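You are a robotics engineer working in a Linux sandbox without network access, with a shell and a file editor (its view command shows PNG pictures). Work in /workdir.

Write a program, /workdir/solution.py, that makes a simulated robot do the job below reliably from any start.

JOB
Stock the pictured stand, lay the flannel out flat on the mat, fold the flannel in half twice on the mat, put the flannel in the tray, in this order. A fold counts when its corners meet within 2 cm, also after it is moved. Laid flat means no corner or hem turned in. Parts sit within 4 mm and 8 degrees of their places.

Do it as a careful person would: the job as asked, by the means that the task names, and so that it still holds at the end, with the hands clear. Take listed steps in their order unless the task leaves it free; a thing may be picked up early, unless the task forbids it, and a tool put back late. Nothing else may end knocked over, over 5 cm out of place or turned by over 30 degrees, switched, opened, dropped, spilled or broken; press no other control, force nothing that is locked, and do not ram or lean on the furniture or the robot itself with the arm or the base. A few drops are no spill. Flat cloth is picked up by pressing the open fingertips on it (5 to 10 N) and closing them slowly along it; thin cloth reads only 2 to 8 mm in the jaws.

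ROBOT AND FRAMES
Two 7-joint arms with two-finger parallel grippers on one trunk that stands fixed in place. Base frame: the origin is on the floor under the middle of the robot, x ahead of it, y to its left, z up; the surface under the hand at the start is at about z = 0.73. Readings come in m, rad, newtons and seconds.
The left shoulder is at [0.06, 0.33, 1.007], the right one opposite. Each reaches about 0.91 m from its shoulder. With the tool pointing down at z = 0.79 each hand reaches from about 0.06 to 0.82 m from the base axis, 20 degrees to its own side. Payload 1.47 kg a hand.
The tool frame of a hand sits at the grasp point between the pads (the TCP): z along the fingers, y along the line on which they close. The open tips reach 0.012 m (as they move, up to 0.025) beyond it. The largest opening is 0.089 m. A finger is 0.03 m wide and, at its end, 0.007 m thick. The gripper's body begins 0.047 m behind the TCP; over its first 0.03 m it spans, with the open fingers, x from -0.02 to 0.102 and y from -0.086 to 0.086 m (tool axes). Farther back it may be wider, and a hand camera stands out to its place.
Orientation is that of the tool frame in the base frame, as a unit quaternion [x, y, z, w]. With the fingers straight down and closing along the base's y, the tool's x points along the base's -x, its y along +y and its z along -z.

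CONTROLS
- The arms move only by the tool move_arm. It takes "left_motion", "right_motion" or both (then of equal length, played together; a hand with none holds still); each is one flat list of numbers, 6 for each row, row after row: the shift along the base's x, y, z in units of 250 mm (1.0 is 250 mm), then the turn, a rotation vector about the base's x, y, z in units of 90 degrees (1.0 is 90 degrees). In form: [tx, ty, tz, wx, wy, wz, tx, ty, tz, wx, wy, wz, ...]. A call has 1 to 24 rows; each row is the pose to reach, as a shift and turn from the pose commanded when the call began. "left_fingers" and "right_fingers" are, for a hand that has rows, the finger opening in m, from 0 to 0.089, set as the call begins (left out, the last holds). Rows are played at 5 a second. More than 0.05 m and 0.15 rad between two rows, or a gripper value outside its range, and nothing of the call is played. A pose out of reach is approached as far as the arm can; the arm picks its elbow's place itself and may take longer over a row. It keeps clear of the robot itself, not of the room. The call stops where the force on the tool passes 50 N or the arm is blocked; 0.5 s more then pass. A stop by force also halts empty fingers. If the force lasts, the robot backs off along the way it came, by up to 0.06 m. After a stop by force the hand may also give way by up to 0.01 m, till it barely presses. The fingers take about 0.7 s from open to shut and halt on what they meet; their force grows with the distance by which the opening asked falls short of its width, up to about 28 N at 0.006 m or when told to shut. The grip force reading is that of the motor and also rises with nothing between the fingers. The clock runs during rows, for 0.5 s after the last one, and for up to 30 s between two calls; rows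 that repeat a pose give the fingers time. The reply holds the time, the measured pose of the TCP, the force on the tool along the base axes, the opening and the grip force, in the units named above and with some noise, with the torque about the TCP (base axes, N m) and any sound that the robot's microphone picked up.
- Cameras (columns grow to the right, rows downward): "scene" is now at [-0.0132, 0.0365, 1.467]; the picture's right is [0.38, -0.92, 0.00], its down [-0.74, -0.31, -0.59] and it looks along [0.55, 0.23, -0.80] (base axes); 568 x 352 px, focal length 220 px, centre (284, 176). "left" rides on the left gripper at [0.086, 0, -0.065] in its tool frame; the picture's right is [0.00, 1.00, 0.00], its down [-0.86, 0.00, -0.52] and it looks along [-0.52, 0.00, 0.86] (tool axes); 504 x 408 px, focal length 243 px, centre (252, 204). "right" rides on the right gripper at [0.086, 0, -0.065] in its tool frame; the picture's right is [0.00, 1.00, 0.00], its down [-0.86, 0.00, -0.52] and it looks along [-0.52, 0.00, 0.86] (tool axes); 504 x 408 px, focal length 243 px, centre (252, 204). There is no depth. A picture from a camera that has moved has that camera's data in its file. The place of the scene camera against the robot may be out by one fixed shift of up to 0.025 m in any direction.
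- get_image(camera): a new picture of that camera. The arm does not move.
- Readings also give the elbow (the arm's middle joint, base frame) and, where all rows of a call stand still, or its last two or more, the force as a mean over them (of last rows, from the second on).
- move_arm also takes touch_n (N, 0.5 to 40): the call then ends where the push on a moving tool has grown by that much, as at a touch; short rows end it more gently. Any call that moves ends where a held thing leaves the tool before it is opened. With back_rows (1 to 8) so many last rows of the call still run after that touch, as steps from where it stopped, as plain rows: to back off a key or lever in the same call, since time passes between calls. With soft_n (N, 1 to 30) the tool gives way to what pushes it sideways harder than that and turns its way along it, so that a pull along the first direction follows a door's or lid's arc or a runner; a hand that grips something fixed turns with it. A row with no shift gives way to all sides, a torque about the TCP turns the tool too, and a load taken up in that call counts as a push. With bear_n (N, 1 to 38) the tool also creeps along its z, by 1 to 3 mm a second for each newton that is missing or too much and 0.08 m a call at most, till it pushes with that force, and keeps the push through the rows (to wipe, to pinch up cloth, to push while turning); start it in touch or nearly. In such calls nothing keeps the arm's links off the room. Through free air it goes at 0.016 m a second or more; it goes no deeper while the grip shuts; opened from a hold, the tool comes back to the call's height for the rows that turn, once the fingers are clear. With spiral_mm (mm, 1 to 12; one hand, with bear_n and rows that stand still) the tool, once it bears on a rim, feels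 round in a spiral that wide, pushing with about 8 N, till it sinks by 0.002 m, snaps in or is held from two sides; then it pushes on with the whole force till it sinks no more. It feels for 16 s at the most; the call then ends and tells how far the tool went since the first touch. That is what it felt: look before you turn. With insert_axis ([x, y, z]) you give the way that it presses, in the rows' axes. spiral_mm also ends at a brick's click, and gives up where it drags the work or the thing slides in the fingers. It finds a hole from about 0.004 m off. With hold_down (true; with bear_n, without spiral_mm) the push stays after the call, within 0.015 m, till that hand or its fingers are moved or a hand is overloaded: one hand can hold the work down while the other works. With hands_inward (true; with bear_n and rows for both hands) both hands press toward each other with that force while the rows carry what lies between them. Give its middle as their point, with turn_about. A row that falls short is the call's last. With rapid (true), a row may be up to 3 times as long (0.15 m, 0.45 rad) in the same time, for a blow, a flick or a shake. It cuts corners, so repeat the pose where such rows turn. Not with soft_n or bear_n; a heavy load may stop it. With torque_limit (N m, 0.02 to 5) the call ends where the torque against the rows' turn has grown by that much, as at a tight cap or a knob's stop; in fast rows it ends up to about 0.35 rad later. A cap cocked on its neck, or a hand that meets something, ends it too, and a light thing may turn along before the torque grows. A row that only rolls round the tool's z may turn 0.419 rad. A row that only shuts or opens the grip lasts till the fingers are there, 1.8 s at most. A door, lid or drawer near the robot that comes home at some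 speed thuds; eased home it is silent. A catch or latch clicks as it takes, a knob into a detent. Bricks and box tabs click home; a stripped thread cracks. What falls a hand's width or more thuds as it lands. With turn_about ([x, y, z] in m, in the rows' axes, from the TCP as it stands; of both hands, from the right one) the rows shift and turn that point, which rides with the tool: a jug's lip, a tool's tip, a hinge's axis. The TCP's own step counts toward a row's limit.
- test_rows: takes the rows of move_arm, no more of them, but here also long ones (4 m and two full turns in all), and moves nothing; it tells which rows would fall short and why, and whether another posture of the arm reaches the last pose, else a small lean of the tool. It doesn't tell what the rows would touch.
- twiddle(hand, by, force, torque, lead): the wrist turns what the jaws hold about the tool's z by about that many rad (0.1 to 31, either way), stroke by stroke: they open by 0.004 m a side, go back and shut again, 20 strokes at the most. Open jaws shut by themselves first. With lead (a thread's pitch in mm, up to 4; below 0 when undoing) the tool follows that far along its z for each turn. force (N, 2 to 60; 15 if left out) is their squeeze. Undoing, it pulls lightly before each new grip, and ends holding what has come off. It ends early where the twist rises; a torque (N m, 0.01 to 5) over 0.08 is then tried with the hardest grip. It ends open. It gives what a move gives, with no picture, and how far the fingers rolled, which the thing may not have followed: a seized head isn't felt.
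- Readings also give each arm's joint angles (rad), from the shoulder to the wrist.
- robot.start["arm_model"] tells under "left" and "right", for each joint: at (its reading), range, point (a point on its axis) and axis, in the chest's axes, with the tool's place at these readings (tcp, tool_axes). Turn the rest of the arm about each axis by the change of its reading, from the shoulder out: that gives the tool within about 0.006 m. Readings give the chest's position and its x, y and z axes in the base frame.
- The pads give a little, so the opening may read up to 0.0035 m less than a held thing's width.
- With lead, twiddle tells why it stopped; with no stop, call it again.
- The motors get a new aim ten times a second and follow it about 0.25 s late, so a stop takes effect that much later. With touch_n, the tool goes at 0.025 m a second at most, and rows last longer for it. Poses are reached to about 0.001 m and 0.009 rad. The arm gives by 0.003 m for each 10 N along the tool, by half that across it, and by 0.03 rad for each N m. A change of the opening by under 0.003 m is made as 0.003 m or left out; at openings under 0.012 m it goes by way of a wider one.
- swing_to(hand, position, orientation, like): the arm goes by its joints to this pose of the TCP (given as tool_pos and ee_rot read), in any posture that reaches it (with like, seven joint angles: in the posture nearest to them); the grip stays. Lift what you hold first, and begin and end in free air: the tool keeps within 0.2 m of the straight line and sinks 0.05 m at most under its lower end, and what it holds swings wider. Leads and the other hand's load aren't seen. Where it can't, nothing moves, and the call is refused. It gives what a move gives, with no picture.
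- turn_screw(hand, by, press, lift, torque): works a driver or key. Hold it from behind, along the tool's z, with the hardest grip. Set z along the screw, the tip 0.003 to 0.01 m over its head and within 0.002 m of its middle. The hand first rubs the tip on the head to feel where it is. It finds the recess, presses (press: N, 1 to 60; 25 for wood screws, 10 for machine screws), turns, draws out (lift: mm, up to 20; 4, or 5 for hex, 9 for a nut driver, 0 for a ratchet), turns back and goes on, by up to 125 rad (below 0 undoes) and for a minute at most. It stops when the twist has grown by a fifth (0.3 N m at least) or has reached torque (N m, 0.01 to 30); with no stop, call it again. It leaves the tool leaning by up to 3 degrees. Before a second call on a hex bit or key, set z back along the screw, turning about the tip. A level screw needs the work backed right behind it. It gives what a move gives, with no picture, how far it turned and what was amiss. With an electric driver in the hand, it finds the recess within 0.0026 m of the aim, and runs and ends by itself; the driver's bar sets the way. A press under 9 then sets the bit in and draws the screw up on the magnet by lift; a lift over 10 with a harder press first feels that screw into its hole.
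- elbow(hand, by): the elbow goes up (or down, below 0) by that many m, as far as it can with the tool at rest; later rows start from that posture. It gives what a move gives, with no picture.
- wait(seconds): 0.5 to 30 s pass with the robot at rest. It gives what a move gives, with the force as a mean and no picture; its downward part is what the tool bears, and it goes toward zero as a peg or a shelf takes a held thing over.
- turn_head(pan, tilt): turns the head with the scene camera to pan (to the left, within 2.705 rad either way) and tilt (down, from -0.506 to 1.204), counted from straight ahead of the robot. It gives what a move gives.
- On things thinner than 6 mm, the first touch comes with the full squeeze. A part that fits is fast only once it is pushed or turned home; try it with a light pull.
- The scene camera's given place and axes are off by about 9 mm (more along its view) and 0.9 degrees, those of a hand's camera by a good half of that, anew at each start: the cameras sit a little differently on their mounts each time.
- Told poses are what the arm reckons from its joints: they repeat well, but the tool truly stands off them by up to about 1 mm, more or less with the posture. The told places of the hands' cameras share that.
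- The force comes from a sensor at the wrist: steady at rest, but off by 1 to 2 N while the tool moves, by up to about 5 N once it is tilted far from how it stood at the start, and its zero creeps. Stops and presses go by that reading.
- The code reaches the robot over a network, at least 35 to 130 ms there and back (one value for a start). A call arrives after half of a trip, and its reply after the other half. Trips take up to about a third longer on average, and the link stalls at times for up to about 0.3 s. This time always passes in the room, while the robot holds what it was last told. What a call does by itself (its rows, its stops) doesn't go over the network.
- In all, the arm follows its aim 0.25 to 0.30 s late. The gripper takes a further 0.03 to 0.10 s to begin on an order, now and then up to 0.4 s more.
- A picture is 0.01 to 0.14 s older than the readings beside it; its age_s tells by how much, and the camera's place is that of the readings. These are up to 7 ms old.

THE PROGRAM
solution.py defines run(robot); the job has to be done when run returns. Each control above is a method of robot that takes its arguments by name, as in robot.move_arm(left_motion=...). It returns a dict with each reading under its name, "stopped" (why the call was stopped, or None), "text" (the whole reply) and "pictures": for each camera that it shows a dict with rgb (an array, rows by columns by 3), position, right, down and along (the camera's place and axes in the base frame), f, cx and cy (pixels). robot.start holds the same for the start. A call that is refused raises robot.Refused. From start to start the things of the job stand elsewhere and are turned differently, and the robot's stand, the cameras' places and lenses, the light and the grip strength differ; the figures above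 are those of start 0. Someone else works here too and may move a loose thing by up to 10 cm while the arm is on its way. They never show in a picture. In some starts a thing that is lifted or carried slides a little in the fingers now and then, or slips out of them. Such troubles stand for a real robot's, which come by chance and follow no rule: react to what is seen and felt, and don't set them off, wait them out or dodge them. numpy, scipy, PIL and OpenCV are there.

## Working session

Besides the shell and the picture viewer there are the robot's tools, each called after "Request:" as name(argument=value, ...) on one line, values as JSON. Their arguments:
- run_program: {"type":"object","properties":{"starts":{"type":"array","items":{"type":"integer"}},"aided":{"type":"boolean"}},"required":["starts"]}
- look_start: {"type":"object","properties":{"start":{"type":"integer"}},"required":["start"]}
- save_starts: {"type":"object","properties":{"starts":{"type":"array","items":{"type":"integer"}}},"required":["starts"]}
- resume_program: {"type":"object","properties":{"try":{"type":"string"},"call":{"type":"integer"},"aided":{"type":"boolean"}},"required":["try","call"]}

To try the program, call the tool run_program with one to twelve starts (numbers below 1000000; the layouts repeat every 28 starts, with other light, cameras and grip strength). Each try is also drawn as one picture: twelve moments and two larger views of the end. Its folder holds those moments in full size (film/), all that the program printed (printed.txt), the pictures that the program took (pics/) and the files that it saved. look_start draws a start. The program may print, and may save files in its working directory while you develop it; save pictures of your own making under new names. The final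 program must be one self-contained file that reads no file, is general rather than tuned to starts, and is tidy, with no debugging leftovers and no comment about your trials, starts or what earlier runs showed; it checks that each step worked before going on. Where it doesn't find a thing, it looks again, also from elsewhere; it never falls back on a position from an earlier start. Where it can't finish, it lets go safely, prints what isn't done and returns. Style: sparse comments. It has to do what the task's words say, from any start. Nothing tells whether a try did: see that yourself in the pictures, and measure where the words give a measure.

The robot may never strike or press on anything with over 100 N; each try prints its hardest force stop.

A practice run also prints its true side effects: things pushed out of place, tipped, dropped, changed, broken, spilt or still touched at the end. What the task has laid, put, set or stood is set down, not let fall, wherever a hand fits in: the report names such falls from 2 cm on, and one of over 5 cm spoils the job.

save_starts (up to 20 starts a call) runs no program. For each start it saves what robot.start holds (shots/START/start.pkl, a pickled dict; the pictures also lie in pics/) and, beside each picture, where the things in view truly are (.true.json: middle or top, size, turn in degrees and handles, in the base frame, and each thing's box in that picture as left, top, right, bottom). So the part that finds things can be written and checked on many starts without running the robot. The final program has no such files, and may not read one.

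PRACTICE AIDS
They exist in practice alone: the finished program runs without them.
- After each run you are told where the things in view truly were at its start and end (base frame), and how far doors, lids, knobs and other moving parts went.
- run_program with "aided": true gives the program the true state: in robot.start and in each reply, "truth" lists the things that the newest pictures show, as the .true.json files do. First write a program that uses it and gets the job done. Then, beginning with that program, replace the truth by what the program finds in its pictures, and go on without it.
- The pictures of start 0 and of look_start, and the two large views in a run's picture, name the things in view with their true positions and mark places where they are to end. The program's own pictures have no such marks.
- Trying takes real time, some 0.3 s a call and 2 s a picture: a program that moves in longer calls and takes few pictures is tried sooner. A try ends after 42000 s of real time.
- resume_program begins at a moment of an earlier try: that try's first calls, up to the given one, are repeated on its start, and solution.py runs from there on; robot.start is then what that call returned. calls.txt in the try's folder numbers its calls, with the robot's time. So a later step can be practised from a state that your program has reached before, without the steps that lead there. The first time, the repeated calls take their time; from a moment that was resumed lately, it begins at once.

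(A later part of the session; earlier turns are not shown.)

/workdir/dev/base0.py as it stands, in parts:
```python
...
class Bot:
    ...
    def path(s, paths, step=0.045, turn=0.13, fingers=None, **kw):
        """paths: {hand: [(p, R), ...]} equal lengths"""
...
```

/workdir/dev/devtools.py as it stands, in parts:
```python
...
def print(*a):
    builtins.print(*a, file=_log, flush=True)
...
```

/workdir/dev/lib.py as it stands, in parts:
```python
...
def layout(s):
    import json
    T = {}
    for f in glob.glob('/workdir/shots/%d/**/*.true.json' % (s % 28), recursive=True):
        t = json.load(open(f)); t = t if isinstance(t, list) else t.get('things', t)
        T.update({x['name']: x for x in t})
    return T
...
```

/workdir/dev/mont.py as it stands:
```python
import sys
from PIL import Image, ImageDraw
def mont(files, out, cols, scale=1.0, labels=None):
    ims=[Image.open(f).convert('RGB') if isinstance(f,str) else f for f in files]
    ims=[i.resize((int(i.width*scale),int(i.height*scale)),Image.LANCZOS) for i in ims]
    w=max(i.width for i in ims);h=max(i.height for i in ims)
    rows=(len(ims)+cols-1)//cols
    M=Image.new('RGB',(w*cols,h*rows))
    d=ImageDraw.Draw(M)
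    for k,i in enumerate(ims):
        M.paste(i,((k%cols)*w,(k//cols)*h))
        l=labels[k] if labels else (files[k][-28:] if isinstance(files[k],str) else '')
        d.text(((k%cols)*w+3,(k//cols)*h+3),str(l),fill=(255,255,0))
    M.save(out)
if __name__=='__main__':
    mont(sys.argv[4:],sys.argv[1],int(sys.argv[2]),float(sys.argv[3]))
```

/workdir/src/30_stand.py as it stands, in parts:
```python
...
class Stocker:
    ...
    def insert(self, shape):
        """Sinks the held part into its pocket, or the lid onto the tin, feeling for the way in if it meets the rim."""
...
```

```bash
cd /workdir && cat src/40_cloth.py
```

```text
# ---------------------------------------------------------------- the flannel

Tip = namedtuple("Tip", "p index angle ways")
Pinch = namedtuple("Pinch", "hand pose tip end_yaw cost")
SIDE = 0.3
CLOTH_TOP = TABLE + 0.002
PINCH_GAP = 0.036
PINCH_IN = 0.022
PINCH_ALONG = 0.014
LAY_IN = 0.03
FOLD_IN = 0.035
FOLD_HEIGHT = 0.09
FOLD_TOWARD = False
PACKET_GAP = 0.05
PACKET_IN = 0.025


def purple(view):
    """Above 0 where a pixel has the flannel's colour."""
    _, red, green = view.tones.transpose(2, 0, 1)
    return np.minimum(red - green - 0.4, 3 * np.minimum(-green - 0.1, red + 0.03))


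def crossing(first, second):
    """Where the lines through two runs of points cross."""
    normals = [np.linalg.svd(points - points.mean(0))[2][1] for points in (first, second)]
    return np.linalg.lstsq(normals, [normal @ points.mean(0) for normal, points in zip(normals, (first, second))], rcond=None)[0]


class Outline:
    """The flannel's outline on the table as one picture shows it, counter-clockwise."""
    STEP = 0.002

    def __init__(self, view, middle, size=0.9, z=CLOTH_TOP):
        self.view, self.plan = view, Plan(middle, size, 0.0012, z)
        image, seen = self.plan.draw(view, purple(view))
        labels, count = ndimage.label(ndimage.binary_opening((image > 0) & seen, iterations=1))
        sizes = np.bincount(labels.ravel(), minlength=2)[1:]
        self.mask = ndimage.binary_fill_holes(labels == np.argmax(sizes) + 1)
        self.area, self.tips = self.mask.sum() * self.plan.cell ** 2, []
        self.found = self.whole = self.area > 0.0008
        if self.found:
            self.trace(cv2.distanceTransform(np.pad(seen[1:-1, 1:-1], 1).astype(np.uint8), cv2.DIST_L2, 3) * self.plan.cell)

    def trace(self, margin):
        pixels = max(cv2.findContours(self.mask.astype(np.uint8), cv2.RETR_EXTERNAL, cv2.CHAIN_APPROX_NONE)[0], key=len)[:, 0]
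        points = ndimage.gaussian_filter1d(self.plan.place(pixels), 1.0, axis=0, mode="wrap")
        points = points if cv2.contourArea(points.astype(np.float32), True) > 0 else points[::-1]
        run = vec(0, np.cumsum(norm(np.roll(points, -1, 0) - points)))
        self.points = np.column_stack([np.interp(np.arange(0, run[-1], self.STEP), run, vec(column, column[0])) for column in points.T])
        self.inside = self.plan.places[self.mask][::7]
        self.middle = self.inside.mean(0)
        open_view = sample(margin, self.plan.pixel(self.points)[None])[0] > 0.005
        self.whole = open_view.all()
        ahead, behind = (np.roll(self.points, -k, 0) - self.points for k in (14, -14))
        angles = (angle_of(behind.T) - angle_of(ahead.T)) % (2 * PI)
        sharpest = (angles == ndimage.minimum_filter1d(angles, 15, mode="wrap")) & ndimage.minimum_filter1d(open_view, 15, mode="wrap")
        self.tips = [self.tip_at(index, angles[index]) for index in np.flatnonzero(sharpest & (angles < 2.5))]

    def tip_at(self, index, angle):
        legs = {side: self.points[(index + side * np.arange(3, 18)) % len(self.points)] for side in (1, -1)}
        p, sharp = self.points[index], crossing(*legs.values())
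        p = sharp if norm(sharp - p) < 0.005 else p
        return Tip(p, index, angle, {side: unit(leg[6:].mean(0) - p) for side, leg in legs.items()})

    def covers(self, place):
        return sample(self.mask.astype(np.uint8), self.plan.pixel(place)[None, None])[0, 0] > 0

    @cached_property
    def box(self):
        """The corners of the smallest rectangle round the outline, counter-clockwise."""
        corners = cv2.boxPoints(cv2.minAreaRect(self.points.astype(np.float32))).astype(float)
        return corners[np.argsort(angle_of((corners - self.middle).T))]

    @cached_property
    def corners(self):
        return np.array([self.tip_at(np.argmin(norm(self.points - corner)), PI / 2).p for corner in self.box])

    @property
    def sides(self):
        return norm(np.roll(self.corners, -1, 0) - self.corners)

    def is_flat(self):
        diagonals = norm(self.corners[:2] - self.corners[2:])
        return self.whole and self.area > 0.955 * SIDE ** 2 and self.sides.min() > SIDE - 0.013 and diagonals.min() > 1.414 * SIDE - 0.014

    def hems(self):
        """Pairs of tips that may be the two ends of a hem, the likeliest first, each with a cost."""
        found, count, spread = [], len(self.points), rises(self.area / SIDE ** 2, 0.35, 0.7)
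        for a, b in itertools.permutations(self.tips, 2):
            length = norm(b.p - a.p)
            if (b.index - a.index) % count < 0.55 * count and 0.1 < length < SIDE + 0.02:
                outside = np.mean((self.inside - a.p) @ left_of(unit(b.p - a.p)) < -0.004)
                blunt = sum(2 * rises(tip.angle, 1.7, 2.5) + 0.8 * abs(tip.angle - 0.6 - spread) for tip in (a, b))
                found.append((blunt + 14 * outside + abs(SIDE - length) * (4 + 14 * spread) + 25 * max(0, 0.16 - length), a, b))
        return sorted(found, key=lambda hem: hem[0])


def apart(first, second):
    """The room between the two hands at these poses."""
    a, b = (pose.point(hand_points(PINCH_GAP, 0)) for pose in (first, second))
    return cKDTree(a).query(b)[0].min()


def other_hand(hand):
    return HANDS[hand == "left"]


class Folder:
    """Spreads the flannel, folds it and lays it in the tray."""
    WAITING = {"left": (0.36, 0.5), "right": (0.33, -0.17)}

    def __init__(self, bench):
        self.bench, self.rig = bench, bench.rig
        self.place, self.holding = bench[MAT].p[:2], set()

    # ---- seeing

    def park(self, hand):
        pose = Pose(vec(self.WAITING[hand], TABLE + 0.22), -2.0 if hand == "left" else -1.2)
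        if norm(self.rig.aim[hand].p - pose.p) > 0.02:
            self.bench.travel(hand, pose)

    def look(self, height=0.42):
        """The whole outline from above; where it is cut off or missing, the hand looks again from elsewhere."""
        self.park("right")
        mat, place = self.bench[MAT].p[:2], self.place
        for attempt, shift in enumerate([(0, 0), (0, 0), (0.05, -0.15), (-0.1, 0.15), (0.1, 0.1), (-0.1, -0.1)]):
            outline = Outline(self.bench.view_of("left", place, height + 0.02 * attempt, -PI / 2, 0.12), place)
            if outline.whole:
                self.place = outline.middle
                print("outline %.3f" % (outline.area / SIDE ** 2), outline.sides, outline.corners.tolist().__repr__() if 0 else "", cloth_truth())
                return outline
            place, height = outline.middle if outline.found else mat + shift, 0.42
        raise Trouble("the flannel was not found")

    # ---- planning

    def spot(self):
        """The middle and the yaw of the most open square of the mat."""
        bench, options = self.bench, []
        rim = np.array([vec(place, 0.008) for place in grid(*[np.linspace(-SIDE / 2, SIDE / 2, 13)] * 2) if np.abs(place).max() > 0.149])
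        for x, y, yaw in grid(np.arange(-0.055, 0.03, 0.005), np.arange(-0.07, 0.071, 0.005), np.arange(-0.2, 0.21, 0.05)):
            points = turned(yaw).apply(rim) + bench[MAT].p + [x, y, 0]
            rooms = [bench[MAT].inset(points).min() + 0.008] + [bench[shape].distance(points).min() - need for shape, need in
                                                                 ((TRAY, 0), (BOARD, -0.003), (STAND, 0), (LEAFLET, 0.02))]
            strain = max(0, norm(points[:, :2] - SHOULDER["right"][:2]).min() - 0.42) + max(0, points[:, 0].max() - 0.57)
            options.append((sum(np.exp(-np.array(rooms) / 0.012)) + 1.5 * strain + 0.3 * abs(yaw), points[:, :2].mean(0), yaw))
        return min(options, key=lambda option: option[0])[1:]

    def fits(self, hand, pose, gap=PINCH_GAP):
        return within_reach(hand, pose) and self.bench.hand_room(pose, gap, 0, floor=0) > 0

    def pinch_at(self, tip, side):
        """Where to pinch a tip, and the way that the fingers' width then points into the cloth.

        A flat corner is pinched across the hem that leaves it on the given side, a rolled one across its point."""
        rolled = 1 - rises(tip.angle, 0.9, 1.35)
        way = angle_of(tip.ways[side]) + side * rolled * tip.angle / 2
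        inward = PINCH_IN * (1 - rolled) * min(1, np.tan(min(tip.angle, 1.5)) * PINCH_ALONG / PINCH_IN + 0.3)
        return tip.p + heading(way) * (PINCH_ALONG + 0.006 * rolled) + side * inward * left_of(heading(way)), way, rolled

    def pinches(self, hand, tip, side, facing):
        """Ways of pinching a tip; facing is the way (not wrapped) in which its hem will point once it is lifted."""
        place, way, rolled = self.pinch_at(tip, side)
        for twist, flip in grid((0, 0.35 * side, -0.35 * side, 0.75 * side, 1.2 * side), (0, PI)):
            pose = Pose.by_point(vec(place, CLOTH_TOP), wrap(way + twist + flip, azimuth(hand, place) - PI))
            end_yaw = wrap(facing + twist + flip + side * rolled * PI / 4, pose.yaw + wrap(facing - angle_of(tip.ways[side])))
            if self.fits(hand, pose):
                yield Pinch(hand, pose, (tip, side), end_yaw, 1.2 * abs(twist) + 0.1 * (flip > 0) + 0.12 * abs(end_yaw - pose.yaw))

    def laying(self, spot, end_yaws, spacing):
        """The hands' routes that trail the hanging flannel onto the mat, from its far side toward the robot."""
        (middle, yaw), half = spot, SIDE / 2
        path = [(half - 0.08, 0.3, 0.45), (half + 0.04, 0.3, 0.65), (half + 0.025, 0.255, 0.62), (0.04, 0.14, 0.4),
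                (LAY_IN - half + 0.025, 0.028, 0.15), (LAY_IN - half, 0.008, 0.1)]
        return {hand: [Pose.by_point(vec(middle + ahead * heading(yaw) + sign * spacing / 2 * left_of(heading(yaw)), TABLE + up), end_yaws[hand],
                                     lean * heading(yaw)) for ahead, up, lean in path] for hand, sign in zip(HANDS, (1, -1))}

    def choose(self, outline, spot):
        """The best pinches at the two ends of a hem, the sharper tip first."""
        hems = outline.hems()
        best = (hems[0][0] + 2 if hems else 0, None)
        for cost, a, b in hems:
            for first, second in (HANDS, HANDS[::-1]):
                if cost > best[0]:
                    break
                facing = {"left": spot[1] - PI / 2, "right": spot[1] + PI / 2}
                for pair in itertools.product(self.pinches(first, a, 1, facing[first]), list(self.pinches(second, b, -1, facing[second]))):
                    total = cost + sum(pinch.cost for pinch in pair) + 0.2 * (first == "right") + 3 * (abs(wrap(angle_of(b.p - a.p) - facing[first])) > 1.9)
                    if total < best[0]:
                        routes = self.laying(spot, {pinch.hand: pinch.end_yaw for pinch in pair}, max(0.2, norm(b.p - a.p) - 0.03))
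                        if all(wrist_slack(hand, pose) > 0.15 for hand in HANDS for pose in routes[hand]) and apart(*(route[0] for route in routes.values())) > 0.02:
                            best = (total, sorted(pair, key=lambda pinch: pinch.tip[0].angle))
        print("choose", best[0], best[1] and [(p.hand, p.pose.p, p.pose.yaw, p.end_yaw, p.tip[0].angle) for p in best[1]])
        return best[1]

    # ---- handling

    def holds(self, *hands):
        return all(self.rig.gap(hand) > 0.0006 for hand in hands)

    def approach(self, pinch):
        """Goes over a pinch and looks once more. Returns the pose to pinch at, or None if the cloth is no longer there."""
        hand, pose, (tip, side) = pinch.hand, pinch.pose, pinch.tip
        if not self.bench.travel(hand, pose.moved(0.07 * UP), fingers=PINCH_GAP):
            return None
        near = Outline(self.rig.look(hand), tip.p, 0.2)
        alike = [other for other in near.tips if norm(other.p - tip.p) < 0.035 and other.ways[side] @ tip.ways[side] > 0.7 and other.angle < tip.angle + 0.5]
        if alike:
            seen = min(alike, key=lambda other: norm(other.p - tip.p))
            print("near", hand, (seen.p - tip.p) * 1000, seen.angle - tip.angle)
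            shifted = pose.moved(vec(seen.p - tip.p, 0))
            return shifted if self.fits(hand, shifted) else pose
        print("near: no tip", hand, near.covers(pose.p[:2]))
        return pose if near.covers(pose.p[:2]) else None

    def pinch(self, hand, pose, gap=PINCH_GAP, press=6):
        """Presses the open fingertips on the cloth and closes them slowly. Returns whether cloth is between them."""
        rig = self.rig
        rig.go(hand, pose.moved(0.012 * UP), fingers=gap, step=0.02, rest=2)
        rig.go(hand, pose.moved(-0.006 * UP), step=0.003, touch_n=3)
        rig.stay(hand, 1, bear_n=press)
        trace = [rig.pose(hand).p[2], rig.force(hand)[2]]
        for opening in np.linspace(gap, 0.012, int(gap / 0.011) + 1)[1:]:
            rig.stay(hand, 1, fingers=opening, bear_n=press)
            trace += [rig.pose(hand).p[2], rig.force(hand)[2]]
        rig.stay(hand, 2, fingers=0)
        trace += [rig.pose(hand).p[2], rig.force(hand)[2]]
        rig.go(hand, pose.moved(0.008 * UP), step=0.005, rest=1)
        print("pinch", hand, np.array(trace), rig.gap(hand))
        if self.holds(hand):
            self.holding.add(hand)
        else:
            rig.go(hand, pose.moved(0.04 * UP), fingers=gap)
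        return hand in self.holding

    def release(self, ways=None, gap=0.03):
        """Opens the hands and draws them off the cloth, each along its way and up."""
        rig, hands = self.rig, sorted(self.holding)
        if hands:
            rig.stay(hands, 2, fingers=gap)
            ways = {hand: vec(ways[hand], 0) if ways else np.zeros(3) for hand in hands}
            rig.move({hand: [rig.aim[hand].moved(0.02 * ways[hand] + 0.008 * UP), rig.aim[hand].moved(0.035 * ways[hand] + 0.07 * UP)] for hand in hands},
                     step=0.012, rest=1)
        self.holding = set()

    def put_down(self):
        """Lowers whatever cloth the hands still hold onto the mat, trailing it toward the robot, and lets go."""
        rig, near = self.rig, self.bench[MAT].p[0] - 0.13
        routes = {}
        for hand in self.holding:
            here = rig.pose(hand)
            tips = here.point([0, 0, 0.0255])
            routes[hand] = [Pose.by_point(vec(max(min(near, tips[0]), tips[0] - (tips[2] - TABLE)), tips[1], TABLE + 0.03), here.yaw)]
        if routes:
            rig.move(routes, step=0.025, rest=1)
        self.release()

    def take_hem(self, pair):
        """Pinches one tip, draws it aside if the other hand needs the room, and pinches the other."""
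        first, second = pair
        if apart(self.rig.aim[second.hand], first.pose) < 0.1:
            self.park(second.hand)
        pose = self.approach(first)
        if pose is None or not self.pinch(first.hand, pose):
            return False
        away = unit((pose.p - second.pose.p) * [1, 1, 0])
        spots = [Pose.by_point(pose.point([0, 0, 0.0255]) + away * shift + 0.03 * UP * (shift > 0), pose.yaw, -lean * away[:2])
                 for shift, lean in grid(np.arange(0, 0.13, 0.02), (0, 0.3))]
        spot = next((spot for spot in spots if self.fits(first.hand, spot.moved(0.005 * UP), 0) and
                     min(apart(spot, second.pose.moved(up * UP)) for up in (0, 0.07)) > 0.035), None)
        if spot is None or not self.rig.go(first.hand, spot.moved(0.008 * UP), step=0.02, rest=1):
            return False
        for _ in range(2):
            pose = self.approach(second)
            if pose is not None and self.pinch(second.hand, pose):
                return True
        return False

    def lay(self, pair, spot):
        """Lifts the held hem, draws it taut and lays the flannel on the spot."""
        rig, end_yaws = self.rig, {pinch.hand: pinch.end_yaw for pinch in pair}
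        here = {hand: rig.aim[hand] for hand in HANDS}
        tips = [here[hand].point([0, 0, 0.0255]) for hand in HANDS]
        span = (tips[0] - tips[1])[:2]
        spacing = np.clip(norm(span), 0.2, SIDE - 2 * PINCH_ALONG - 0.008)
        top = {hand: route[0] for hand, route in self.laying(spot, end_yaws, spacing).items()}
        turn, routes = wrap(spot[1] + PI / 2 - angle_of(span)), {hand: [] for hand in HANDS}
        for share, rise in ((0, 0.2), (0.15, 0.45), (0.4, 0.7), (0.7, 0.9), (1, 1)):
            between = [here[hand].toward(top[hand], share) for hand in HANDS]
            middle = np.mean([pose.point([0, 0, 0.0255]) for pose in between], 0)[:2]
            across = heading(angle_of(span) + share * turn) * (spacing + (1 - rise) * (norm(span) - spacing)) / 2
            for hand, pose, sign in zip(HANDS, between, (1, -1)):
                routes[hand].append(Pose.by_point(vec(middle + sign * across, TABLE + 0.3 * rise), pose.yaw, pose.lean))
        if not (rig.move(routes, step=0.035, rest=2) and self.holds(*HANDS)):
            return False
        rig.move({hand: route[:1] for hand, route in self.laying(spot, end_yaws, SIDE - 0.01).items()}, step=0.003, touch_n=2.5)
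        print("stretched", spacing, norm(rig.pose("left").p - rig.pose("right").p), rig.force("left"), rig.force("right"), rig.gap("left"), rig.gap("right"))
        spacing = norm(rig.pose("left").p - rig.pose("right").p) - 0.003
        routes = self.laying(spot, end_yaws, spacing)
        if not (rig.move({hand: route[:2] for hand, route in routes.items()}, step=0.025, rest=3) and self.holds(*HANDS)):
            return False
        debug_look(self, "hang")
        if not rig.move({hand: route[2:] for hand, route in routes.items()}, step=0.022, rest=2):
            return False
        debug_look(self, "laid")
        self.release({hand: -heading(spot[1]) for hand in HANDS})
        return True

    def draw_in(self, outline, spot):
        """Drags the flannel by a tip toward the robot's side of the spot, where both hands reach it."""
        hems, options = outline.hems(), []
        for tip, hand in itertools.product(outline.tips, HANDS):
            goals = [spot[0] + [-0.13, y] for y in (-0.07, 0.07)]
            goal = goals[0] if norm(goals[0] - tip.p) > 0.06 else goals[1]
            pull = unit(goal - tip.p)
            cost = tip.angle - (pull @ unit(tip.p - outline.middle)) - any(tip is end for hem in hems[:1] for end in hem[1:])
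            for pinch in itertools.chain(*(self.pinches(hand, tip, side, 0) for side in (1, -1))):
                end = pinch.pose.moved(vec(goal - tip.p, 0.012))
                if self.fits(hand, end):
                    options.append((cost + 0.1 * pinch.cost, pinch, end))
        if not options:
            raise Trouble("the flannel lies where no hand can pinch it")
        _, pinch, end = min(options, key=lambda option: option[0])
        print("draw in", pinch.hand, pinch.pose.p, end.p)
        self.park(other_hand(pinch.hand))
        pose = self.approach(pinch)
        if pose and self.pinch(pinch.hand, pose):
            self.rig.go(pinch.hand, pose.moved(0.03 * UP), end.moved(0.01 * UP), end, step=0.025, rest=1)
            self.release()

    def spread(self):
        for _ in range(6):
            outline = self.look()
            if outline.is_flat():
                return outline
            spot = self.spot()
            print("spot", spot)
            pair = self.choose(outline, spot)
            if pair is None:
                self.draw_in(outline, spot)
            elif self.take_hem(pair):
                self.lay(pair, spot)
            self.put_down()
        raise Trouble("the flannel could not be laid flat")

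    # ---- folding

    def arc(self, start, end, yaw, lean):
        """A hand's route over the fold, low enough not to drag the lower layer."""
        back = unit(start - end)
        return [Pose.by_point(vec(start + (end - start) * share, TABLE + 0.012 + FOLD_HEIGHT * np.sin(PI * share ** 0.85)), yaw, back * lean * share)
                for share in np.linspace(0.04, 1, 13)]

    def fold_plan(self, grips):
        """Pinches and routes for (hand, start, end) grips, with the most lean toward the crease that there is room for."""
        plans = []
        for hand, start, end in grips:
            options = []
            for lean, flip in grid((0.6, 0.45, 0.3, 0.15, 0, -0.15, -0.3), (-PI / 2, PI / 2)):
                pose = Pose.by_point(vec(start, CLOTH_TOP), wrap(angle_of(end - start) + flip, azimuth(hand, start) - PI))
                route = self.arc(start, end, pose.yaw, lean)
                if self.fits(hand, pose) and all(self.fits(hand, step) for step in route[::3]):
                    options.append((0.6 - lean + 0.03 * abs(pose.yaw - self.rig.aim[hand].yaw), hand, pose, route))
            if not options:
                return None
            plans.append(min(options, key=lambda option: option[0]))
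        return plans

    def fold(self, plans):
        rig = self.rig
        for _, hand, pose, _ in plans:
            if not (self.bench.travel(hand, pose.moved(0.05 * UP), fingers=PINCH_GAP) and self.pinch(hand, pose)):
                return False
        if not rig.move({hand: route for _, hand, _, route in plans}, step=0.03, rest=2):
            return False
        debug_look(self, "over")
        self.release({hand: unit((route[-1].point([0, 0, 0.0255]) - pose.p)[:2]) for _, hand, pose, route in plans})
        return True

    def first_fold(self, outline):
        corners = outline.corners
        near = np.argmin(corners[:, 0] + np.roll(corners[:, 0], -1))
        near_left, near_right, far_right, far_left = np.roll(corners, -near, 0)
        ways = [[("left", near_left, far_left, near_right), ("right", near_right, far_right, near_left)],
                [("left", far_left, near_left, far_right), ("right", far_right, near_right, far_left)]]
        for way in ways[::-1] if FOLD_TOWARD else ways:
            plans = self.fold_plan([(hand, a + unit(b - a) * PINCH_IN + unit(c - a) * PINCH_ALONG, b + unit(a - b) * FOLD_IN + unit(c - a) * PINCH_ALONG)
                                    for hand, a, b, c in way])
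            print("fold plan", plans and [(p[0], p[1], p[2].p, p[2].yaw, p[3][-1].lean) for p in plans])
            if plans:
                return self.fold(plans)

    def second_fold(self, outline):
        corners = np.roll(outline.box, -np.argmin(outline.sides), 0)
        ends = [corners[:2].mean(0), corners[2:].mean(0)]
        options = [self.fold_plan([(hand, a + unit(b - a) * PINCH_IN, b + unit(a - b) * FOLD_IN)]) for hand in HANDS for a, b in (ends, ends[::-1])]
        plans = min((plans for plans in options if plans), key=lambda plans: plans[0][0])
        print("fold plan", [(p[0], p[1], p[2].p, p[2].yaw, p[3][-1].lean) for p in plans])
        if plans[0][1] == "right":
            self.park("left")
        return self.fold(plans)
```

```bash
cd /workdir && cat src/28_bench.py dev/devtools.py dev/exp_c1.py dev/build.sh dev/lg.sh dev/tops.py dev/pm.py dev/lib.py dev/t_cloth.py
```

```text
# ---------------------------------------------------------------- the work bench

class Bench:
    """What is known to stand on the table, and moves that keep clear of it."""

    def __init__(self, rig):
        self.rig, self.things, self.wall, self.bumps = rig, {}, np.inf, 0

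    def __getitem__(self, shape):
        return self.things[shape]

    def note(self, thing):
        self.things[thing.shape] = thing
        return thing

    def room(self, points, skip=(), floor=TABLE + 0.001):
        """How far points keep from all things but those skipped, beyond the berth that each needs."""
        rooms = [thing.distance(points).min() - shape.berth for shape, thing in self.things.items() if shape not in skip and shape is not MAT]
        sill = 0.055 * (points[:, 2] > TABLE + 0.3)
        return min(rooms + [points[:, 2].min() - floor, self.wall - (points[:, 1] + sill).max()])

    def hand_room(self, pose, gap=OPEN, shut_to=None, **options):
        return self.room(pose.point(hand_points(round(gap, 3), round(gap if shut_to is None else shut_to, 3))), **options)

    def support(self, place):
        return BOARD_TOP if self[BOARD].inset(place)[0] > 0 else TABLE

    def route(self, hand, goal, load=None):
        """The lowest clear way up, over and down to a goal; load is a held thing in the tool's frame."""
        start, gap, skip = self.rig.aim[hand], self.rig.gap(hand), [load.shape] if load else []
        points = np.vstack([hand_points(round(gap, 2), 0)] + ([load.hull()] if load else []))
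        middle = start.toward(goal, 0.5)
        inner = Pose(vec(0.38, np.clip(middle.p[1], -0.1, 0.55), 0), middle.yaw)
        for via in ([], [inner]):
            for z in np.arange(TABLE + 0.04, TABLE + 0.3, 0.01):
                way = [pose.at_height(max(z, pose.p[2])) for pose in [start] + via + [goal]]
                steps = [a.toward(b, share) for a, b in zip(way, way[1:]) for share in np.linspace(0, 1, 9)]
                if all(self.room(pose.point(points), skip) > (0.006 if load else 0.015) for pose in steps):
                    return way + [goal]
        return [start.at_height(max(start.p[2], TABLE + 0.2)), goal.at_height(max(goal.p[2], TABLE + 0.2)), goal]

    def travel(self, hand, goal, load=None, fingers=None):
        """Takes a hand to a goal; where the arm's posture is in the way, it swings into a new one up in the air."""
        rig, route = self.rig, self.route(hand, goal, load)
        if not rig.can_play({hand: route}):
            here = rig.aim[hand]
            above = [pose.at_height(max(pose.p[2], TABLE + 0.18)) for pose in (here, goal)]
            inner = Pose(vec(0.4, np.clip(goal.p[1], -0.1, 0.55), TABLE + 0.2), goal.yaw)
            rig.go(hand, above[0])
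            if not rig.swing(hand, inner) or not rig.can_play({hand: self.route(hand, goal, load)}):
                return False
            route = self.route(hand, goal, load)
        arrived = rig.go(hand, *route, step=0.03 if load else 0.045, fingers=fingers, rest=2)
        if not arrived and rig.bumped():
            self.back_off(hand)
        return arrived

    def back_off(self, hand):
        """Frees an arm that has met something: toward the open middle of the table and upright."""
        self.bumps += 1
        here = self.rig.pose(hand)
        away = vec(0.05 * unit(vec(0.42, 0.25) - here.p[:2]), 0.01)
        self.rig.go(hand, Pose(here.p + away, here.yaw, here.lean / 2), step=0.01, rest=2)
        if self.bumps > 4:
            raise Trouble("an arm keeps meeting something")

    def view_of(self, hand, target, height, yaw, slant):
        """A picture of a spot, from the wanted side or the nearest one that is free and in reach."""
        for turn, more in sorted(grid(np.arange(-3, 3.1, 0.3), (0, 0.2, 0.4)), key=lambda pair: abs(pair[0]) + 2 * pair[1]):
            pose = viewpoint(target, height, yaw + turn, slant + more)
            if within_reach(hand, pose) and self.hand_room(pose) > 0.015 and self.travel(hand, pose, fingers=OPEN):
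                break
        return self.rig.look(hand)

    def survey(self):
        """Looks round with both hands, calibrates their cameras and finds everything."""
        rig, pictures = self.rig, {hand: [] for hand in HANDS}
        tours = {"left": [((0.56, 0.56), -0.3, 0.25), ((0.36, 0.58), -0.3, 0.1), ((0.46, 0.6), -1.6, 0.15),
                          ((0.39, 0.58), -3.0, 0.2), ((0.46, 0.6), -4.4, 0.3)],
                 "right": [((0.58, 0.14), 0.15, 0.5), ((0.42, -0.04), -0.3, 0.2), ((0.42, -0.1), -1.6, 0.1),
                           ((0.36, -0.05), -3.0, 0.2), ((0.44, 0.16), -4.4, 0.45)]}
        rig.move({hand: [rig.aim[hand].at_height(max(rig.aim[hand].p[2], TABLE + 0.28))] for hand in HANDS}, fingers=OPEN)
        for stops in zip(*tours.values()):
            rig.move({hand: [viewpoint(target, 0.37, yaw, slant)] for hand, (target, yaw, slant) in zip(tours, stops)}, rest=2)
            for hand in HANDS:
                pictures[hand].append(rig.look(hand).picture)
        rig.move({"left": [Pose((0.4, 0.56, 1.0), -3.0)], "right": [Pose((0.3, -0.22, 1.0), -3.0)]})
        views = {}
        for hand, middle in (("left", (0.45, 0.5)), ("right", (0.45, 0.0))):
            rig.mount[hand] = calibrate(pictures[hand], middle)
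            views[hand] = [View(picture, rig.mount[hand]) for picture in pictures[hand]]
        both = views["left"] + views["right"]
        self.note(find_level(BOARD, views["left"], (0.45, 0.55), np.arange(-0.5, 0.5, 0.03)))
        self.note(find_level(MAT, both, (0.47, 0.2), np.arange(-0.1, 0.11, 0.02)))
        self.note(find_level(TRAY, views["right"], (0.45, -0.08), np.arange(0, PI / 2, 0.04)))
        self.note(find_leaflet(both))
        self.wall = find_wall(views["left"], self[BOARD])
        self.note(find_stand(views["left"], self[BOARD].p + [0.04, 0, 0], 0.66))
        for shape in PARTS:
            self.note(find_part(shape, views["left"], self[BOARD].p, 0.62))


# ---- development only
import builtins, os, pickle, time
np.set_printoptions(precision=4, suppress=True, linewidth=200)
START = int(os.getcwd().split('start')[-1].split('_')[0]) if 'start' in os.getcwd() else 0
_log = open('log.txt', 'w') if 'runs' in os.getcwd() else None
def print(*a):
    builtins.print(*a, file=_log, flush=True)
TRUTH = {}
class Spy:
    """Logs calls and saves pictures."""
    STD = ('tool_pos', 'ee_rot', 'wrist_force', 'moment', 'finger_gap', 'finger_force', 'joint angles', 'elbow:', 'mean force', 'joints allow', 'chest', 'head pan', 'stops so far')
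    def __init__(s, robot):
        s.r = robot; s.start = robot.start; s.Refused = robot.Refused; s.n = 0; s.last = robot.start; s.calls = open('trace.txt', 'w')
        TRUTH.update({t['name']: t for t in robot.start.get('truth', [])})
    def __getattr__(s, name):
        def call(**k):
            import sys
            f = sys._getframe(1); chain = []
            while f and len(chain) < 6:
                if f.f_code.co_name not in ('play', 'move', 'go', 'stay', 'look', '<module>', '<dictcomp>', '<listcomp>'): chain.append(f.f_code.co_name)
                if f.f_code.co_name == 'run': break
                f = f.f_back
            r = getattr(s.r, name)(**k); s.n += 1
            TRUTH.update({t['name']: t for t in r.get('truth', [])})
            extra = [l for l in r['text'].split('\n') if not l.startswith('t:') and not any(x in l[:32] for x in s.STD) and l != 'taken']
            if name == 'get_image':
                p = r['pictures'][k['camera']]
                pickle.dump({**p, 'truth': {t['name']: t for t in r.get('truth', [])}, 'state': {a: b for a, b in s.last.items() if a not in ('pictures', 'truth', 'text')}, 'by': chain}, open('p%03d_%s_%s.pkl' % (s.n, k['camera'], chain[0]), 'wb'))
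                line = k['camera']
            elif 't' in r:
                s.last = r
                line = 't=%.1f ' % r['t'] + str({a: b for a, b in k.items() if 'motion' not in a})
                for h in HANDS:
                    if h + '_motion' in k or k.get('hand') == h:
                        line += ' | %s %s F%s g%s/%s J%s' % (h[0], r[h + '_tool_pos'], r.get(h + '_mean force', r[h + '_wrist_force']), r[h + '_finger_gap'], r[h + '_finger_force'], np.round(r[h + '_joint angles'], 1).tolist())
            else: line = ''
            s.calls.write('%d %s %s %s %s\n' % (s.n, '<'.join(chain[:3]), name, line, extra or '')); s.calls.flush()
            if name != 'test_rows' and any(('out of reach' in l or 'passed its limit' in l or 'blocked' in l) for l in extra): print('!!', s.n, chain[:2], str(extra)[:200])
            return r
        return call

NAMES = {'stand': 'polishing stand', 'tin': 'wax tin', 'lid': 'wax tin lid', 'block': 'buffing block', 'rouge': 'rouge bar', 'board': 'polishing board'}
def against_truth(t):
    T = TRUTH.get(NAMES.get(t.shape.name, t.shape.name))
    if not T: return ''
    return '[%s t%.1f/%d%s]' % (((t.p - T.get('centre', T.get('top'))) * 1000).round(1), np.degrees(t.tilt), T.get('tilt', 0),
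                                '' if t.shape.form == 'disc' else ' y%.1f' % wrap(np.degrees(t.yaw) - T['yaw'], 0, 90))
def errors(bench):
    return '\n'.join('%s %.2f %s' % (s.name, t.score, against_truth(t)) for s, t in bench.things.items())
def cloth_truth():
    t = TRUTH.get('flannel')
    if not t: return ''
    return 'open %s top %s own %s' % (t['lies_open'], t['top_z'], ' '.join('%d,%d,%d' % tuple(np.round((np.array(c) - [0, 0, .73]) * 1000)) for c in t['own_corners']))
def debug_look(folder, tag):
    if not TRUTH: return
    def call():
        for h in (sorted(folder.holding) or HANDS): folder.rig.look(h)
    call.__code__ = call.__code__.replace(co_name='dbg' + tag)
    call()
    print(tag, cloth_truth(), [folder.rig.pose(h).point([0, 0, .0255]) for h in sorted(folder.holding)], [folder.rig.gap(h) for h in sorted(folder.holding)])

def run(robot):
    global PINCH_GAP, PINCH_IN, FOLD_TOWARD, LAY_IN, FOLD_IN
    rig = Rig(Spy(robot)); bench = Bench(rig)
    var = START // 28
    try:
        bench.survey()
        print(errors(bench), '\nwall', bench.wall - bench[MAT].p[1], rig.mount)
        if var == 9:
            Stocker(bench).run()
            rig.go('left', rig.aim['left'].at_height(0.95))
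        else:
            PINCH_GAP, PINCH_IN = [(0.036, 0.022), (0.036, 0.012), (0.028, 0.018), (0.046, 0.028)][var % 4]
            FOLD_TOWARD = var >= 4
            f = Folder(bench)
            o = f.spread()
            f.first_fold(o); f.put_down()
            o = f.look(0.36)
            f.second_fold(o); f.put_down()
            f.look(0.25)
        print('DONE', rig.now['t'])
    except Exception:
        import traceback; print(traceback.format_exc())
#!/bin/bash
# build.sh            -> final program;  build.sh exp.py -> dev program
cd /workdir
if [ -z "$1" ]; then cat src/*.py > solution.py; else cat src/*.py dev/devtools.py "$@" > solution.py; fi
python3 -c "import ast;ast.parse(open('solution.py').read())"
#!/bin/bash
# lg.sh run [width]: compact cloth log
sed -n '/^wall/,$p' /workdir/runs/$1/log.txt | tail -n +2 | sed 's/np.float64//g; s/array//g' | python3 -c "
import sys,re
for l in sys.stdin:
    l=re.sub(r'(\.\d\d\d)\d+',r'\1',l); l=re.sub(r' +',' ',l); l=l.replace('0.','.') if 0 else l
    print(l[:${2:-200}].rstrip())"
"""tops.py cols cell run... : the top views of the cloth, one row per run"""
import sys; sys.path.insert(0,'/workdir/dev')
from lib import *
cols=int(sys.argv[1]); px=int(sys.argv[2]); ims=[];lab=[]
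for r in sys.argv[3:]:
    vs=[v for v in views_of('runs/'+r,'p*_left_view_of.pkl') if 'flannel' in v.truth]
    vs=[v for v in vs if norm(v.eye[:2]-v.truth['flannel']['centre'][:2])<.25]
    for v in vs[-cols:] if cols<0 else vs[:cols]:
        T=v.truth['flannel']; pl=Plan(T['centre'],.46,.46/px,.732); im=pl.draw(v,v.rgb)[0]
        for k,q in enumerate(T['own_corners']):
            x=tuple(pl.pixel(v.on_plane(v.project(q),.732)).round().astype(int).tolist()); cv2.circle(im,x,2,(255,255,0)); cv2.putText(im,str(k),(x[0]+3,x[1]),0,.35,(255,255,0))
        ims.append(im);lab.append('%s %s %.2f'%(r.split('start')[1],v.file.split('/')[-1][:4],T['lies_open']))
    while len(ims)%cols: ims.append(np.zeros((px,px,3),np.uint8));lab.append('')
show(ims,cols,1,lab)
import sys,pickle
from PIL import Image
sys.path.insert(0,'/workdir/dev')
from mont import mont
fs=sys.argv[3:]
mont([Image.fromarray(pickle.load(open(f,'rb'))['rgb']) for f in fs],'/workdir/view/a.png',int(sys.argv[1]),float(sys.argv[2]),[f.split('/',1)[1][:-4] for f in fs])
"""Loads src/*.py into this namespace for offline work."""
import glob, pickle, sys, time
for _f in sorted(glob.glob('/workdir/src/*.py')):
    exec(compile(open(_f).read(), _f, 'exec'))
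np.set_printoptions(precision=4, suppress=True, linewidth=200)
from PIL import Image
sys.path.insert(0, '/workdir/dev')
from mont import mont
def load(pattern):
    return [dict(pickle.load(open(f, 'rb')), file=f) for f in sorted(glob.glob(pattern))]
def show(ims, cols, scale=1.0, labels=None, out='/workdir/view/a.png'):
    mont([Image.fromarray(np.ascontiguousarray(i)) for i in ims], out, cols, scale, labels or [''] * len(ims))
NAMES = {'stand': 'polishing stand', 'tin': 'wax tin', 'lid': 'wax tin lid', 'block': 'buffing block', 'rouge': 'rouge bar', 'board': 'polishing board'}
def overlay(view, things, half=60, zoom=3, centre=None, ):
    c = view.project(things[0].p if centre is None else centre).round()
    im = cv2.resize(cv2.getRectSubPix(view.rgb, (2 * half + 1, 2 * half + 1), tuple(c)), None, fx=zoom, fy=zoom, interpolation=cv2.INTER_CUBIC)
    for t in things:
        for q in t.edges_in(view)[1]:
            q = (q - c + half + .5) * zoom - .5
            cv2.circle(im, (int(round(q[0] * 8)), int(round(q[1] * 8))), 8, (0, 255, 255), -1, cv2.LINE_AA, 3)
    return im
def tilt_deg(t): return np.degrees(np.arccos(np.clip(t.axis[2], -1, 1)))
def yaw_deg(t): return np.degrees(angle_of(t.rot.apply([1, 0, 0])))
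def layout(s):
    import json
    T = {}
    for f in glob.glob('/workdir/shots/%d/**/*.true.json' % (s % 28), recursive=True):
        t = json.load(open(f)); t = t if isinstance(t, list) else t.get('things', t)
        T.update({x['name']: x for x in t})
    return T
def against_truth(t): return ""
import re
def mount_of(run):
    t = open(run + '/log.txt').read()
    return [np.array(eval(x)) for x in re.findall(r"array\((\[[^]]*\])\)", t[t.index('wall'):].split('\n')[0])]
def views_of(run, pattern):
    m = mount_of(run); out = []
    for p in load(run + '/' + pattern):
        h = 'right' if '_right_' in p['file'] else 'left'
        v = View(p, m[h == 'right'], p['state'][h + '_finger_gap']); v.truth = p['truth']; v.state = p['state']; v.file = p['file']
        v.pose = Pose.of(p['state'][h + '_tool_pos'], Rot.from_quat(p['state'][h + '_ee_rot']), 0); out.append(v)
    return out
def true_thing(shape, truth):
    t = truth[NAMES[shape.name]]
    return Thing(shape, t['centre'], turned(np.radians(t['yaw']))), t['tilt']
def cloth_truth(): return ''
import sys; sys.path.insert(0,'/workdir/dev')
from lib import *
def th(shape,t,dy=0): return Thing(shape,np.array(t.get('centre',t.get('top')),float),turned(np.radians(t['yaw']+dy)))
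class R: pass
def bench_of(s):
    T=layout(s); b=Bench(R()); b.rig.aim={'left':Pose((.4,.4,1),-1.6),'right':Pose((.33,-.17,1),-1.2)}
    b.note(th(MAT,T.get('mat',{'centre':[.45,.195,.73],'yaw':-90}),90))
    tr=T.get('tray',T.get('cloth tray')); b.note(Thing(TRAY,vec(tr.get('centre',tr.get('top'))[:2],.741),turned(np.radians(tr['yaw']))))
    b.note(th(LEAFLET,T.get('leaflet',{'centre':[.85,.2,.863],'yaw':-90}),90))
    b.note(th(BOARD,T.get('polishing board',{'centre':[.42,b[MAT].p[1]+.34,.735],'yaw':90}),90))
    b.note(th(STAND,T['polishing stand']))
    return b
if __name__=='__main__':
  for run in sorted(glob.glob('runs/008_*')+glob.glob('runs/009_*')):
    r=int(run.split('start')[1])
    if '009' in run and r in (1,4,7,13): continue
    f=Folder(bench_of(r)); t=time.time(); spot=f.spot(); t1=time.time()
    for p in load(run+'/p*_right_*.pkl')[::-1]:
        o=Outline(View(p,np.zeros(6)),f.place)
        if o.whole: break
    print(r,o.whole,'%.2f'%(o.area/.09),spot[0]-f.place,round(spot[1],2),[(round(c,2),a.p.round(2).tolist(),b.p.round(2).tolist()) for c,a,b in o.hems()[:2]],np.array(layout(r)['flannel']['own_corners'])[[3,0],:2].tolist())
    f.choose(o,spot); print('   t %.1f %.1f'%(t1-t,time.time()-t1))
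```

```bash
cd /workdir && python3 - <<'E'
import sys; sys.path.insert(0,'dev')
from lib import *
for s in (0,1,5,6,15,26):
    print(s, layout(s)['flannel'])
print([ (k) for k in layout(5)])
print(layout(5).get('mat'), layout(5).get('tray',layout(5).get('cloth tray')))
E
ls runs/010_start0 runs/010_start89; dev/lg.sh 010_start89 260
```

```text
0 {'name': 'flannel', 'centre': [0.484, 0.218, 0.748], 'corners': [[0.351, 0.205, 0.731], [0.477, 0.138, 0.736], [0.593, 0.242, 0.731], [0.491, 0.354, 0.731]], 'top_z': 0.802, 'own_corners': [[0.351, 0.205, 0.731], [0.416, 0.176, 0.731], [0.568, 0.163, 0.731], [0.491, 0.354, 0.731]], 'lies_open': 0.3, 'box': [38, 107, 164, 231]}
1 {'name': 'flannel', 'centre': [0.48, 0.206, 0.754], 'corners': [[0.367, 0.249, 0.739], [0.464, 0.133, 0.751], [0.529, 0.117, 0.736], [0.555, 0.305, 0.743]], 'top_z': 0.803, 'own_corners': [[0.367, 0.249, 0.739], [0.41, 0.187, 0.731], [0.529, 0.117, 0.736], [0.544, 0.308, 0.732]], 'lies_open': 0.19, 'box': [24, 90, 145, 198]}
5 {'name': 'flannel', 'centre': [0.459, 0.19, 0.75], 'corners': [[0.328, 0.223, 0.74], [0.42, 0.118, 0.742], [0.564, 0.153, 0.731], [0.504, 0.307, 0.731]], 'top_z': 0.793, 'own_corners': [[0.328, 0.223, 0.74], [0.369, 0.171, 0.731], [0.485, 0.109, 0.731], [0.504, 0.307, 0.731]], 'lies_open': 0.28, 'box': [30, 98, 154, 228]}
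6 {'name': 'flannel', 'centre': [0.454, 0.212, 0.752], 'corners': [[0.323, 0.209, 0.735], [0.457, 0.137, 0.743], [0.542, 0.162, 0.731], [0.492, 0.337, 0.737]], 'top_z': 0.81, 'own_corners': [[0.323, 0.209, 0.735], [0.383, 0.177, 0.731], [0.542, 0.162, 0.731], [0.477, 0.338, 0.732]], 'lies_open': 0.2, 'box': [87, 95, 199, 220]}
15 {'name': 'flannel', 'centre': [0.496, 0.233, 0.753], 'corners': [[0.376, 0.248, 0.744], [0.488, 0.157, 0.741], [0.583, 0.183, 0.731], [0.529, 0.351, 0.736]], 'top_z': 0.8, 'own_corners': [[0.376, 0.248, 0.744], [0.426, 0.195, 0.731], [0.583, 0.183, 0.731], [0.514, 0.351, 0.731]], 'lies_open': 0.19, 'box': [51, 86, 176, 206]}
26 {'name': 'flannel', 'centre': [0.528, 0.249, 0.753], 'corners': [[0.407, 0.246, 0.733], [0.538, 0.179, 0.755], [0.591, 0.2, 0.744], [0.568, 0.361, 0.781]], 'top_z': 0.803, 'own_corners': [[0.407, 0.246, 0.733], [0.461, 0.222, 0.731], [0.59, 0.184, 0.74], [0.531, 0.357, 0.751]], 'lies_open': 0.18, 'box': [77, 128, 191, 240]}
['polishing stand', 'wax tin', 'buffing block', 'rouge bar', 'wax tin lid', 'flannel', 'mat', 'cloth tray', 'polishing board', 'tray']
{'name': 'mat', 'top': [0.45, 0.195, 0.73], 'size': [0.44, 0.41], 'yaw': -90.0} {'name': 'tray', 'centre': [0.405, -0.158, 0.741], 'size': [0.235, 0.235, 0.022], 'yaw': -117.0, 'tilt': 0, 'foot_top_z': [0.73, 0.752]}
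runs/010_start0:
calls.txt
film
film.png
log.txt
p003_left_survey.pkl
p004_right_survey.pkl
p006_left_survey.pkl
p007_right_survey.pkl
p009_left_survey.pkl
p010_right_survey.pkl
p012_left_survey.pkl
p013_right_survey.pkl
p015_left_survey.pkl
p016_right_survey.pkl
p022_left_view_of.pkl
p027_right_approach.pkl
p039_left_approach.pkl
p051_left_dbghang.pkl
p052_right_dbghang.pkl
p054_left_dbglaid.pkl
p055_right_dbglaid.pkl
p062_left_view_of.pkl
p071_right_approach.pkl
p083_left_approach.pkl
p095_left_dbghang.pkl
p096_right_dbghang.pkl
p098_left_dbglaid.pkl
p099_right_dbglaid.pkl
p110_left_view_of.pkl
p113_left_approach.pkl
p129_right_approach.pkl
p141_left_dbghang.pkl
p142_right_dbghang.pkl
p155_left_view_of.pkl
p158_left_view_of.pkl
p163_right_approach.pkl
p175_left_approach.pkl
p187_left_dbghang.pkl
p188_right_dbghang.pkl
p190_left_dbglaid.pkl
p191_right_dbglaid.pkl
p198_left_view_of.pkl
p203_right_approach.pkl
p215_left_approach.pkl
p227_left_dbghang.pkl
p228_right_dbghang.pkl
p230_left_dbglaid.pkl
p231_right_dbglaid.pkl
p238_left_view_of.pkl
p243_right_approach.pkl
p255_left_approach.pkl
p267_left_dbghang.pkl
p268_right_dbghang.pkl
p270_left_dbglaid.pkl
p271_right_dbglaid.pkl
pics
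printed.txt
solution.py
trace.txt

runs/010_start89:
calls.txt
film
film.png
log.txt
p003_left_survey.pkl
p004_right_survey.pkl
p006_left_survey.pkl
p007_right_survey.pkl
p009_left_survey.pkl
p010_right_survey.pkl
p012_left_survey.pkl
p013_right_survey.pkl
p015_left_survey.pkl
p016_right_survey.pkl
p022_left_view_of.pkl
p027_right_approach.pkl
p039_left_approach.pkl
p051_left_dbghang.pkl
p052_right_dbghang.pkl
p054_left_dbglaid.pkl
p055_right_dbglaid.pkl
p062_left_view_of.pkl
p065_left_view_of.pkl
p087_left_dbgover.pkl
p088_right_dbgover.pkl
p099_left_view_of.pkl
p102_left_view_of.pkl
p114_left_dbgover.pkl
p119_left_view_of.pkl
p122_left_view_of.pkl
pics
printed.txt
solution.py
trace.txt
outline 0.354 [0.153 0.135 0.222 0.146] open 0.28 top 0.793 own 328,223,10 369,171,1 485,109,1 504,307,1
spot (([0.430, 0.186]), (-5.551e-17))
choose 2.313 [('right', ([0.346 , 0.217, 0.757]), -3.175, (-2.281), (0.942)), ('left', ([0.519, 0.283, 0.757]), -2.084, (-1.570), (1.844))]
near right [-8.113 -1.700] 0.311
pinch right [0.754 3.6 0.755 6.2 0.755 5.1 0.755 5.1 0.755 5.52 ] 0.001
near left [ 1.839 -0.196] -0.058
pinch left [0.755 4.7 0.756 5.6 0.756 6.1 0.756 6.9 0.756 5.63 ] 0.002
stretched 0.2 0.284 [ 0.4 -1.2 0.4] [ 0.5 1.5 -0.4] 0.002 0.001
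hang open 0.1 top 1.072 own 609,38,303 580,46,41 644,339,13 615,336,284 [([0.619, 0.326, 1.030]), ([0.62 , 0.045, 1.03 ])] [0.002, 0.001]
laid open 0.85 top 0.785 own 303,37,16 606,49,5 592,383,1 295,337,1 [([0.310, 0.326, 0.737]), ([0.310, 0.045, 0.737])] [0.002, 0.001]
outline 1.207 [0.317 0.330 0.327 0.320] open 0.95 top 0.747 own 295,17,1 606,49,5 592,383,1 270,337,1
fold plan [((0.004), 'left', ([0.297, 0.325, 0.757]), -1.418, ([-0.593 , -0.091])), ((0.457), 'right', ([0.321, 0.033, 0.757]), -1.447, ([-0.148, -0.018]))]
pinch left [0.755 4. 0.756 5.2 0.756 6.3 0.756 8.1 0.756 6.95 ] 0.002
pinch right [0.756 3.3 0.756 5.8 0.757 6.8 0.757 5.2 0.756 5. ] 0.002
over open 0.47 top 0.756 own 558,47,3 597,51,5 590,385,1 540,379,10 [([0.558, 0.366, 0.741]), ([0.572, 0.064, 0.741])] [0.002, 0.002]
!! 92 ['travel', 'park'] ['right hand out of reach, approached as far as the arm can: row 2 (row 2: the arm is stretched; short by 0.037 m and 0.0 rad)']
outline 0.585 [0.149 0.337 0.154 0.338] open 0.47 top 0.751 own 561,50,7 597,52,3 591,385,1 545,380,12
fold plan [((0.796), 'left', ([0.524, 0.068, 0.757]), -3.110, ([-0.004, 0.149]))]
pinch left [0.756 3.9 0.756 5.8 0.756 6.3 0.756 5.7 0.756 5.7 ] 0.003
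over open 0.22 top 0.776 own 549,344,34 530,288,38 593,378,1 549,378,12 [([0.515, 0.353, 0.743])] [0.003]
outline 0.303 [0.154 0.178 0.132 0.163 ] open 0.23 top 0.768 own 550,396,1 496,270,13 593,378,1 548,379,4
DONE 196.9
```

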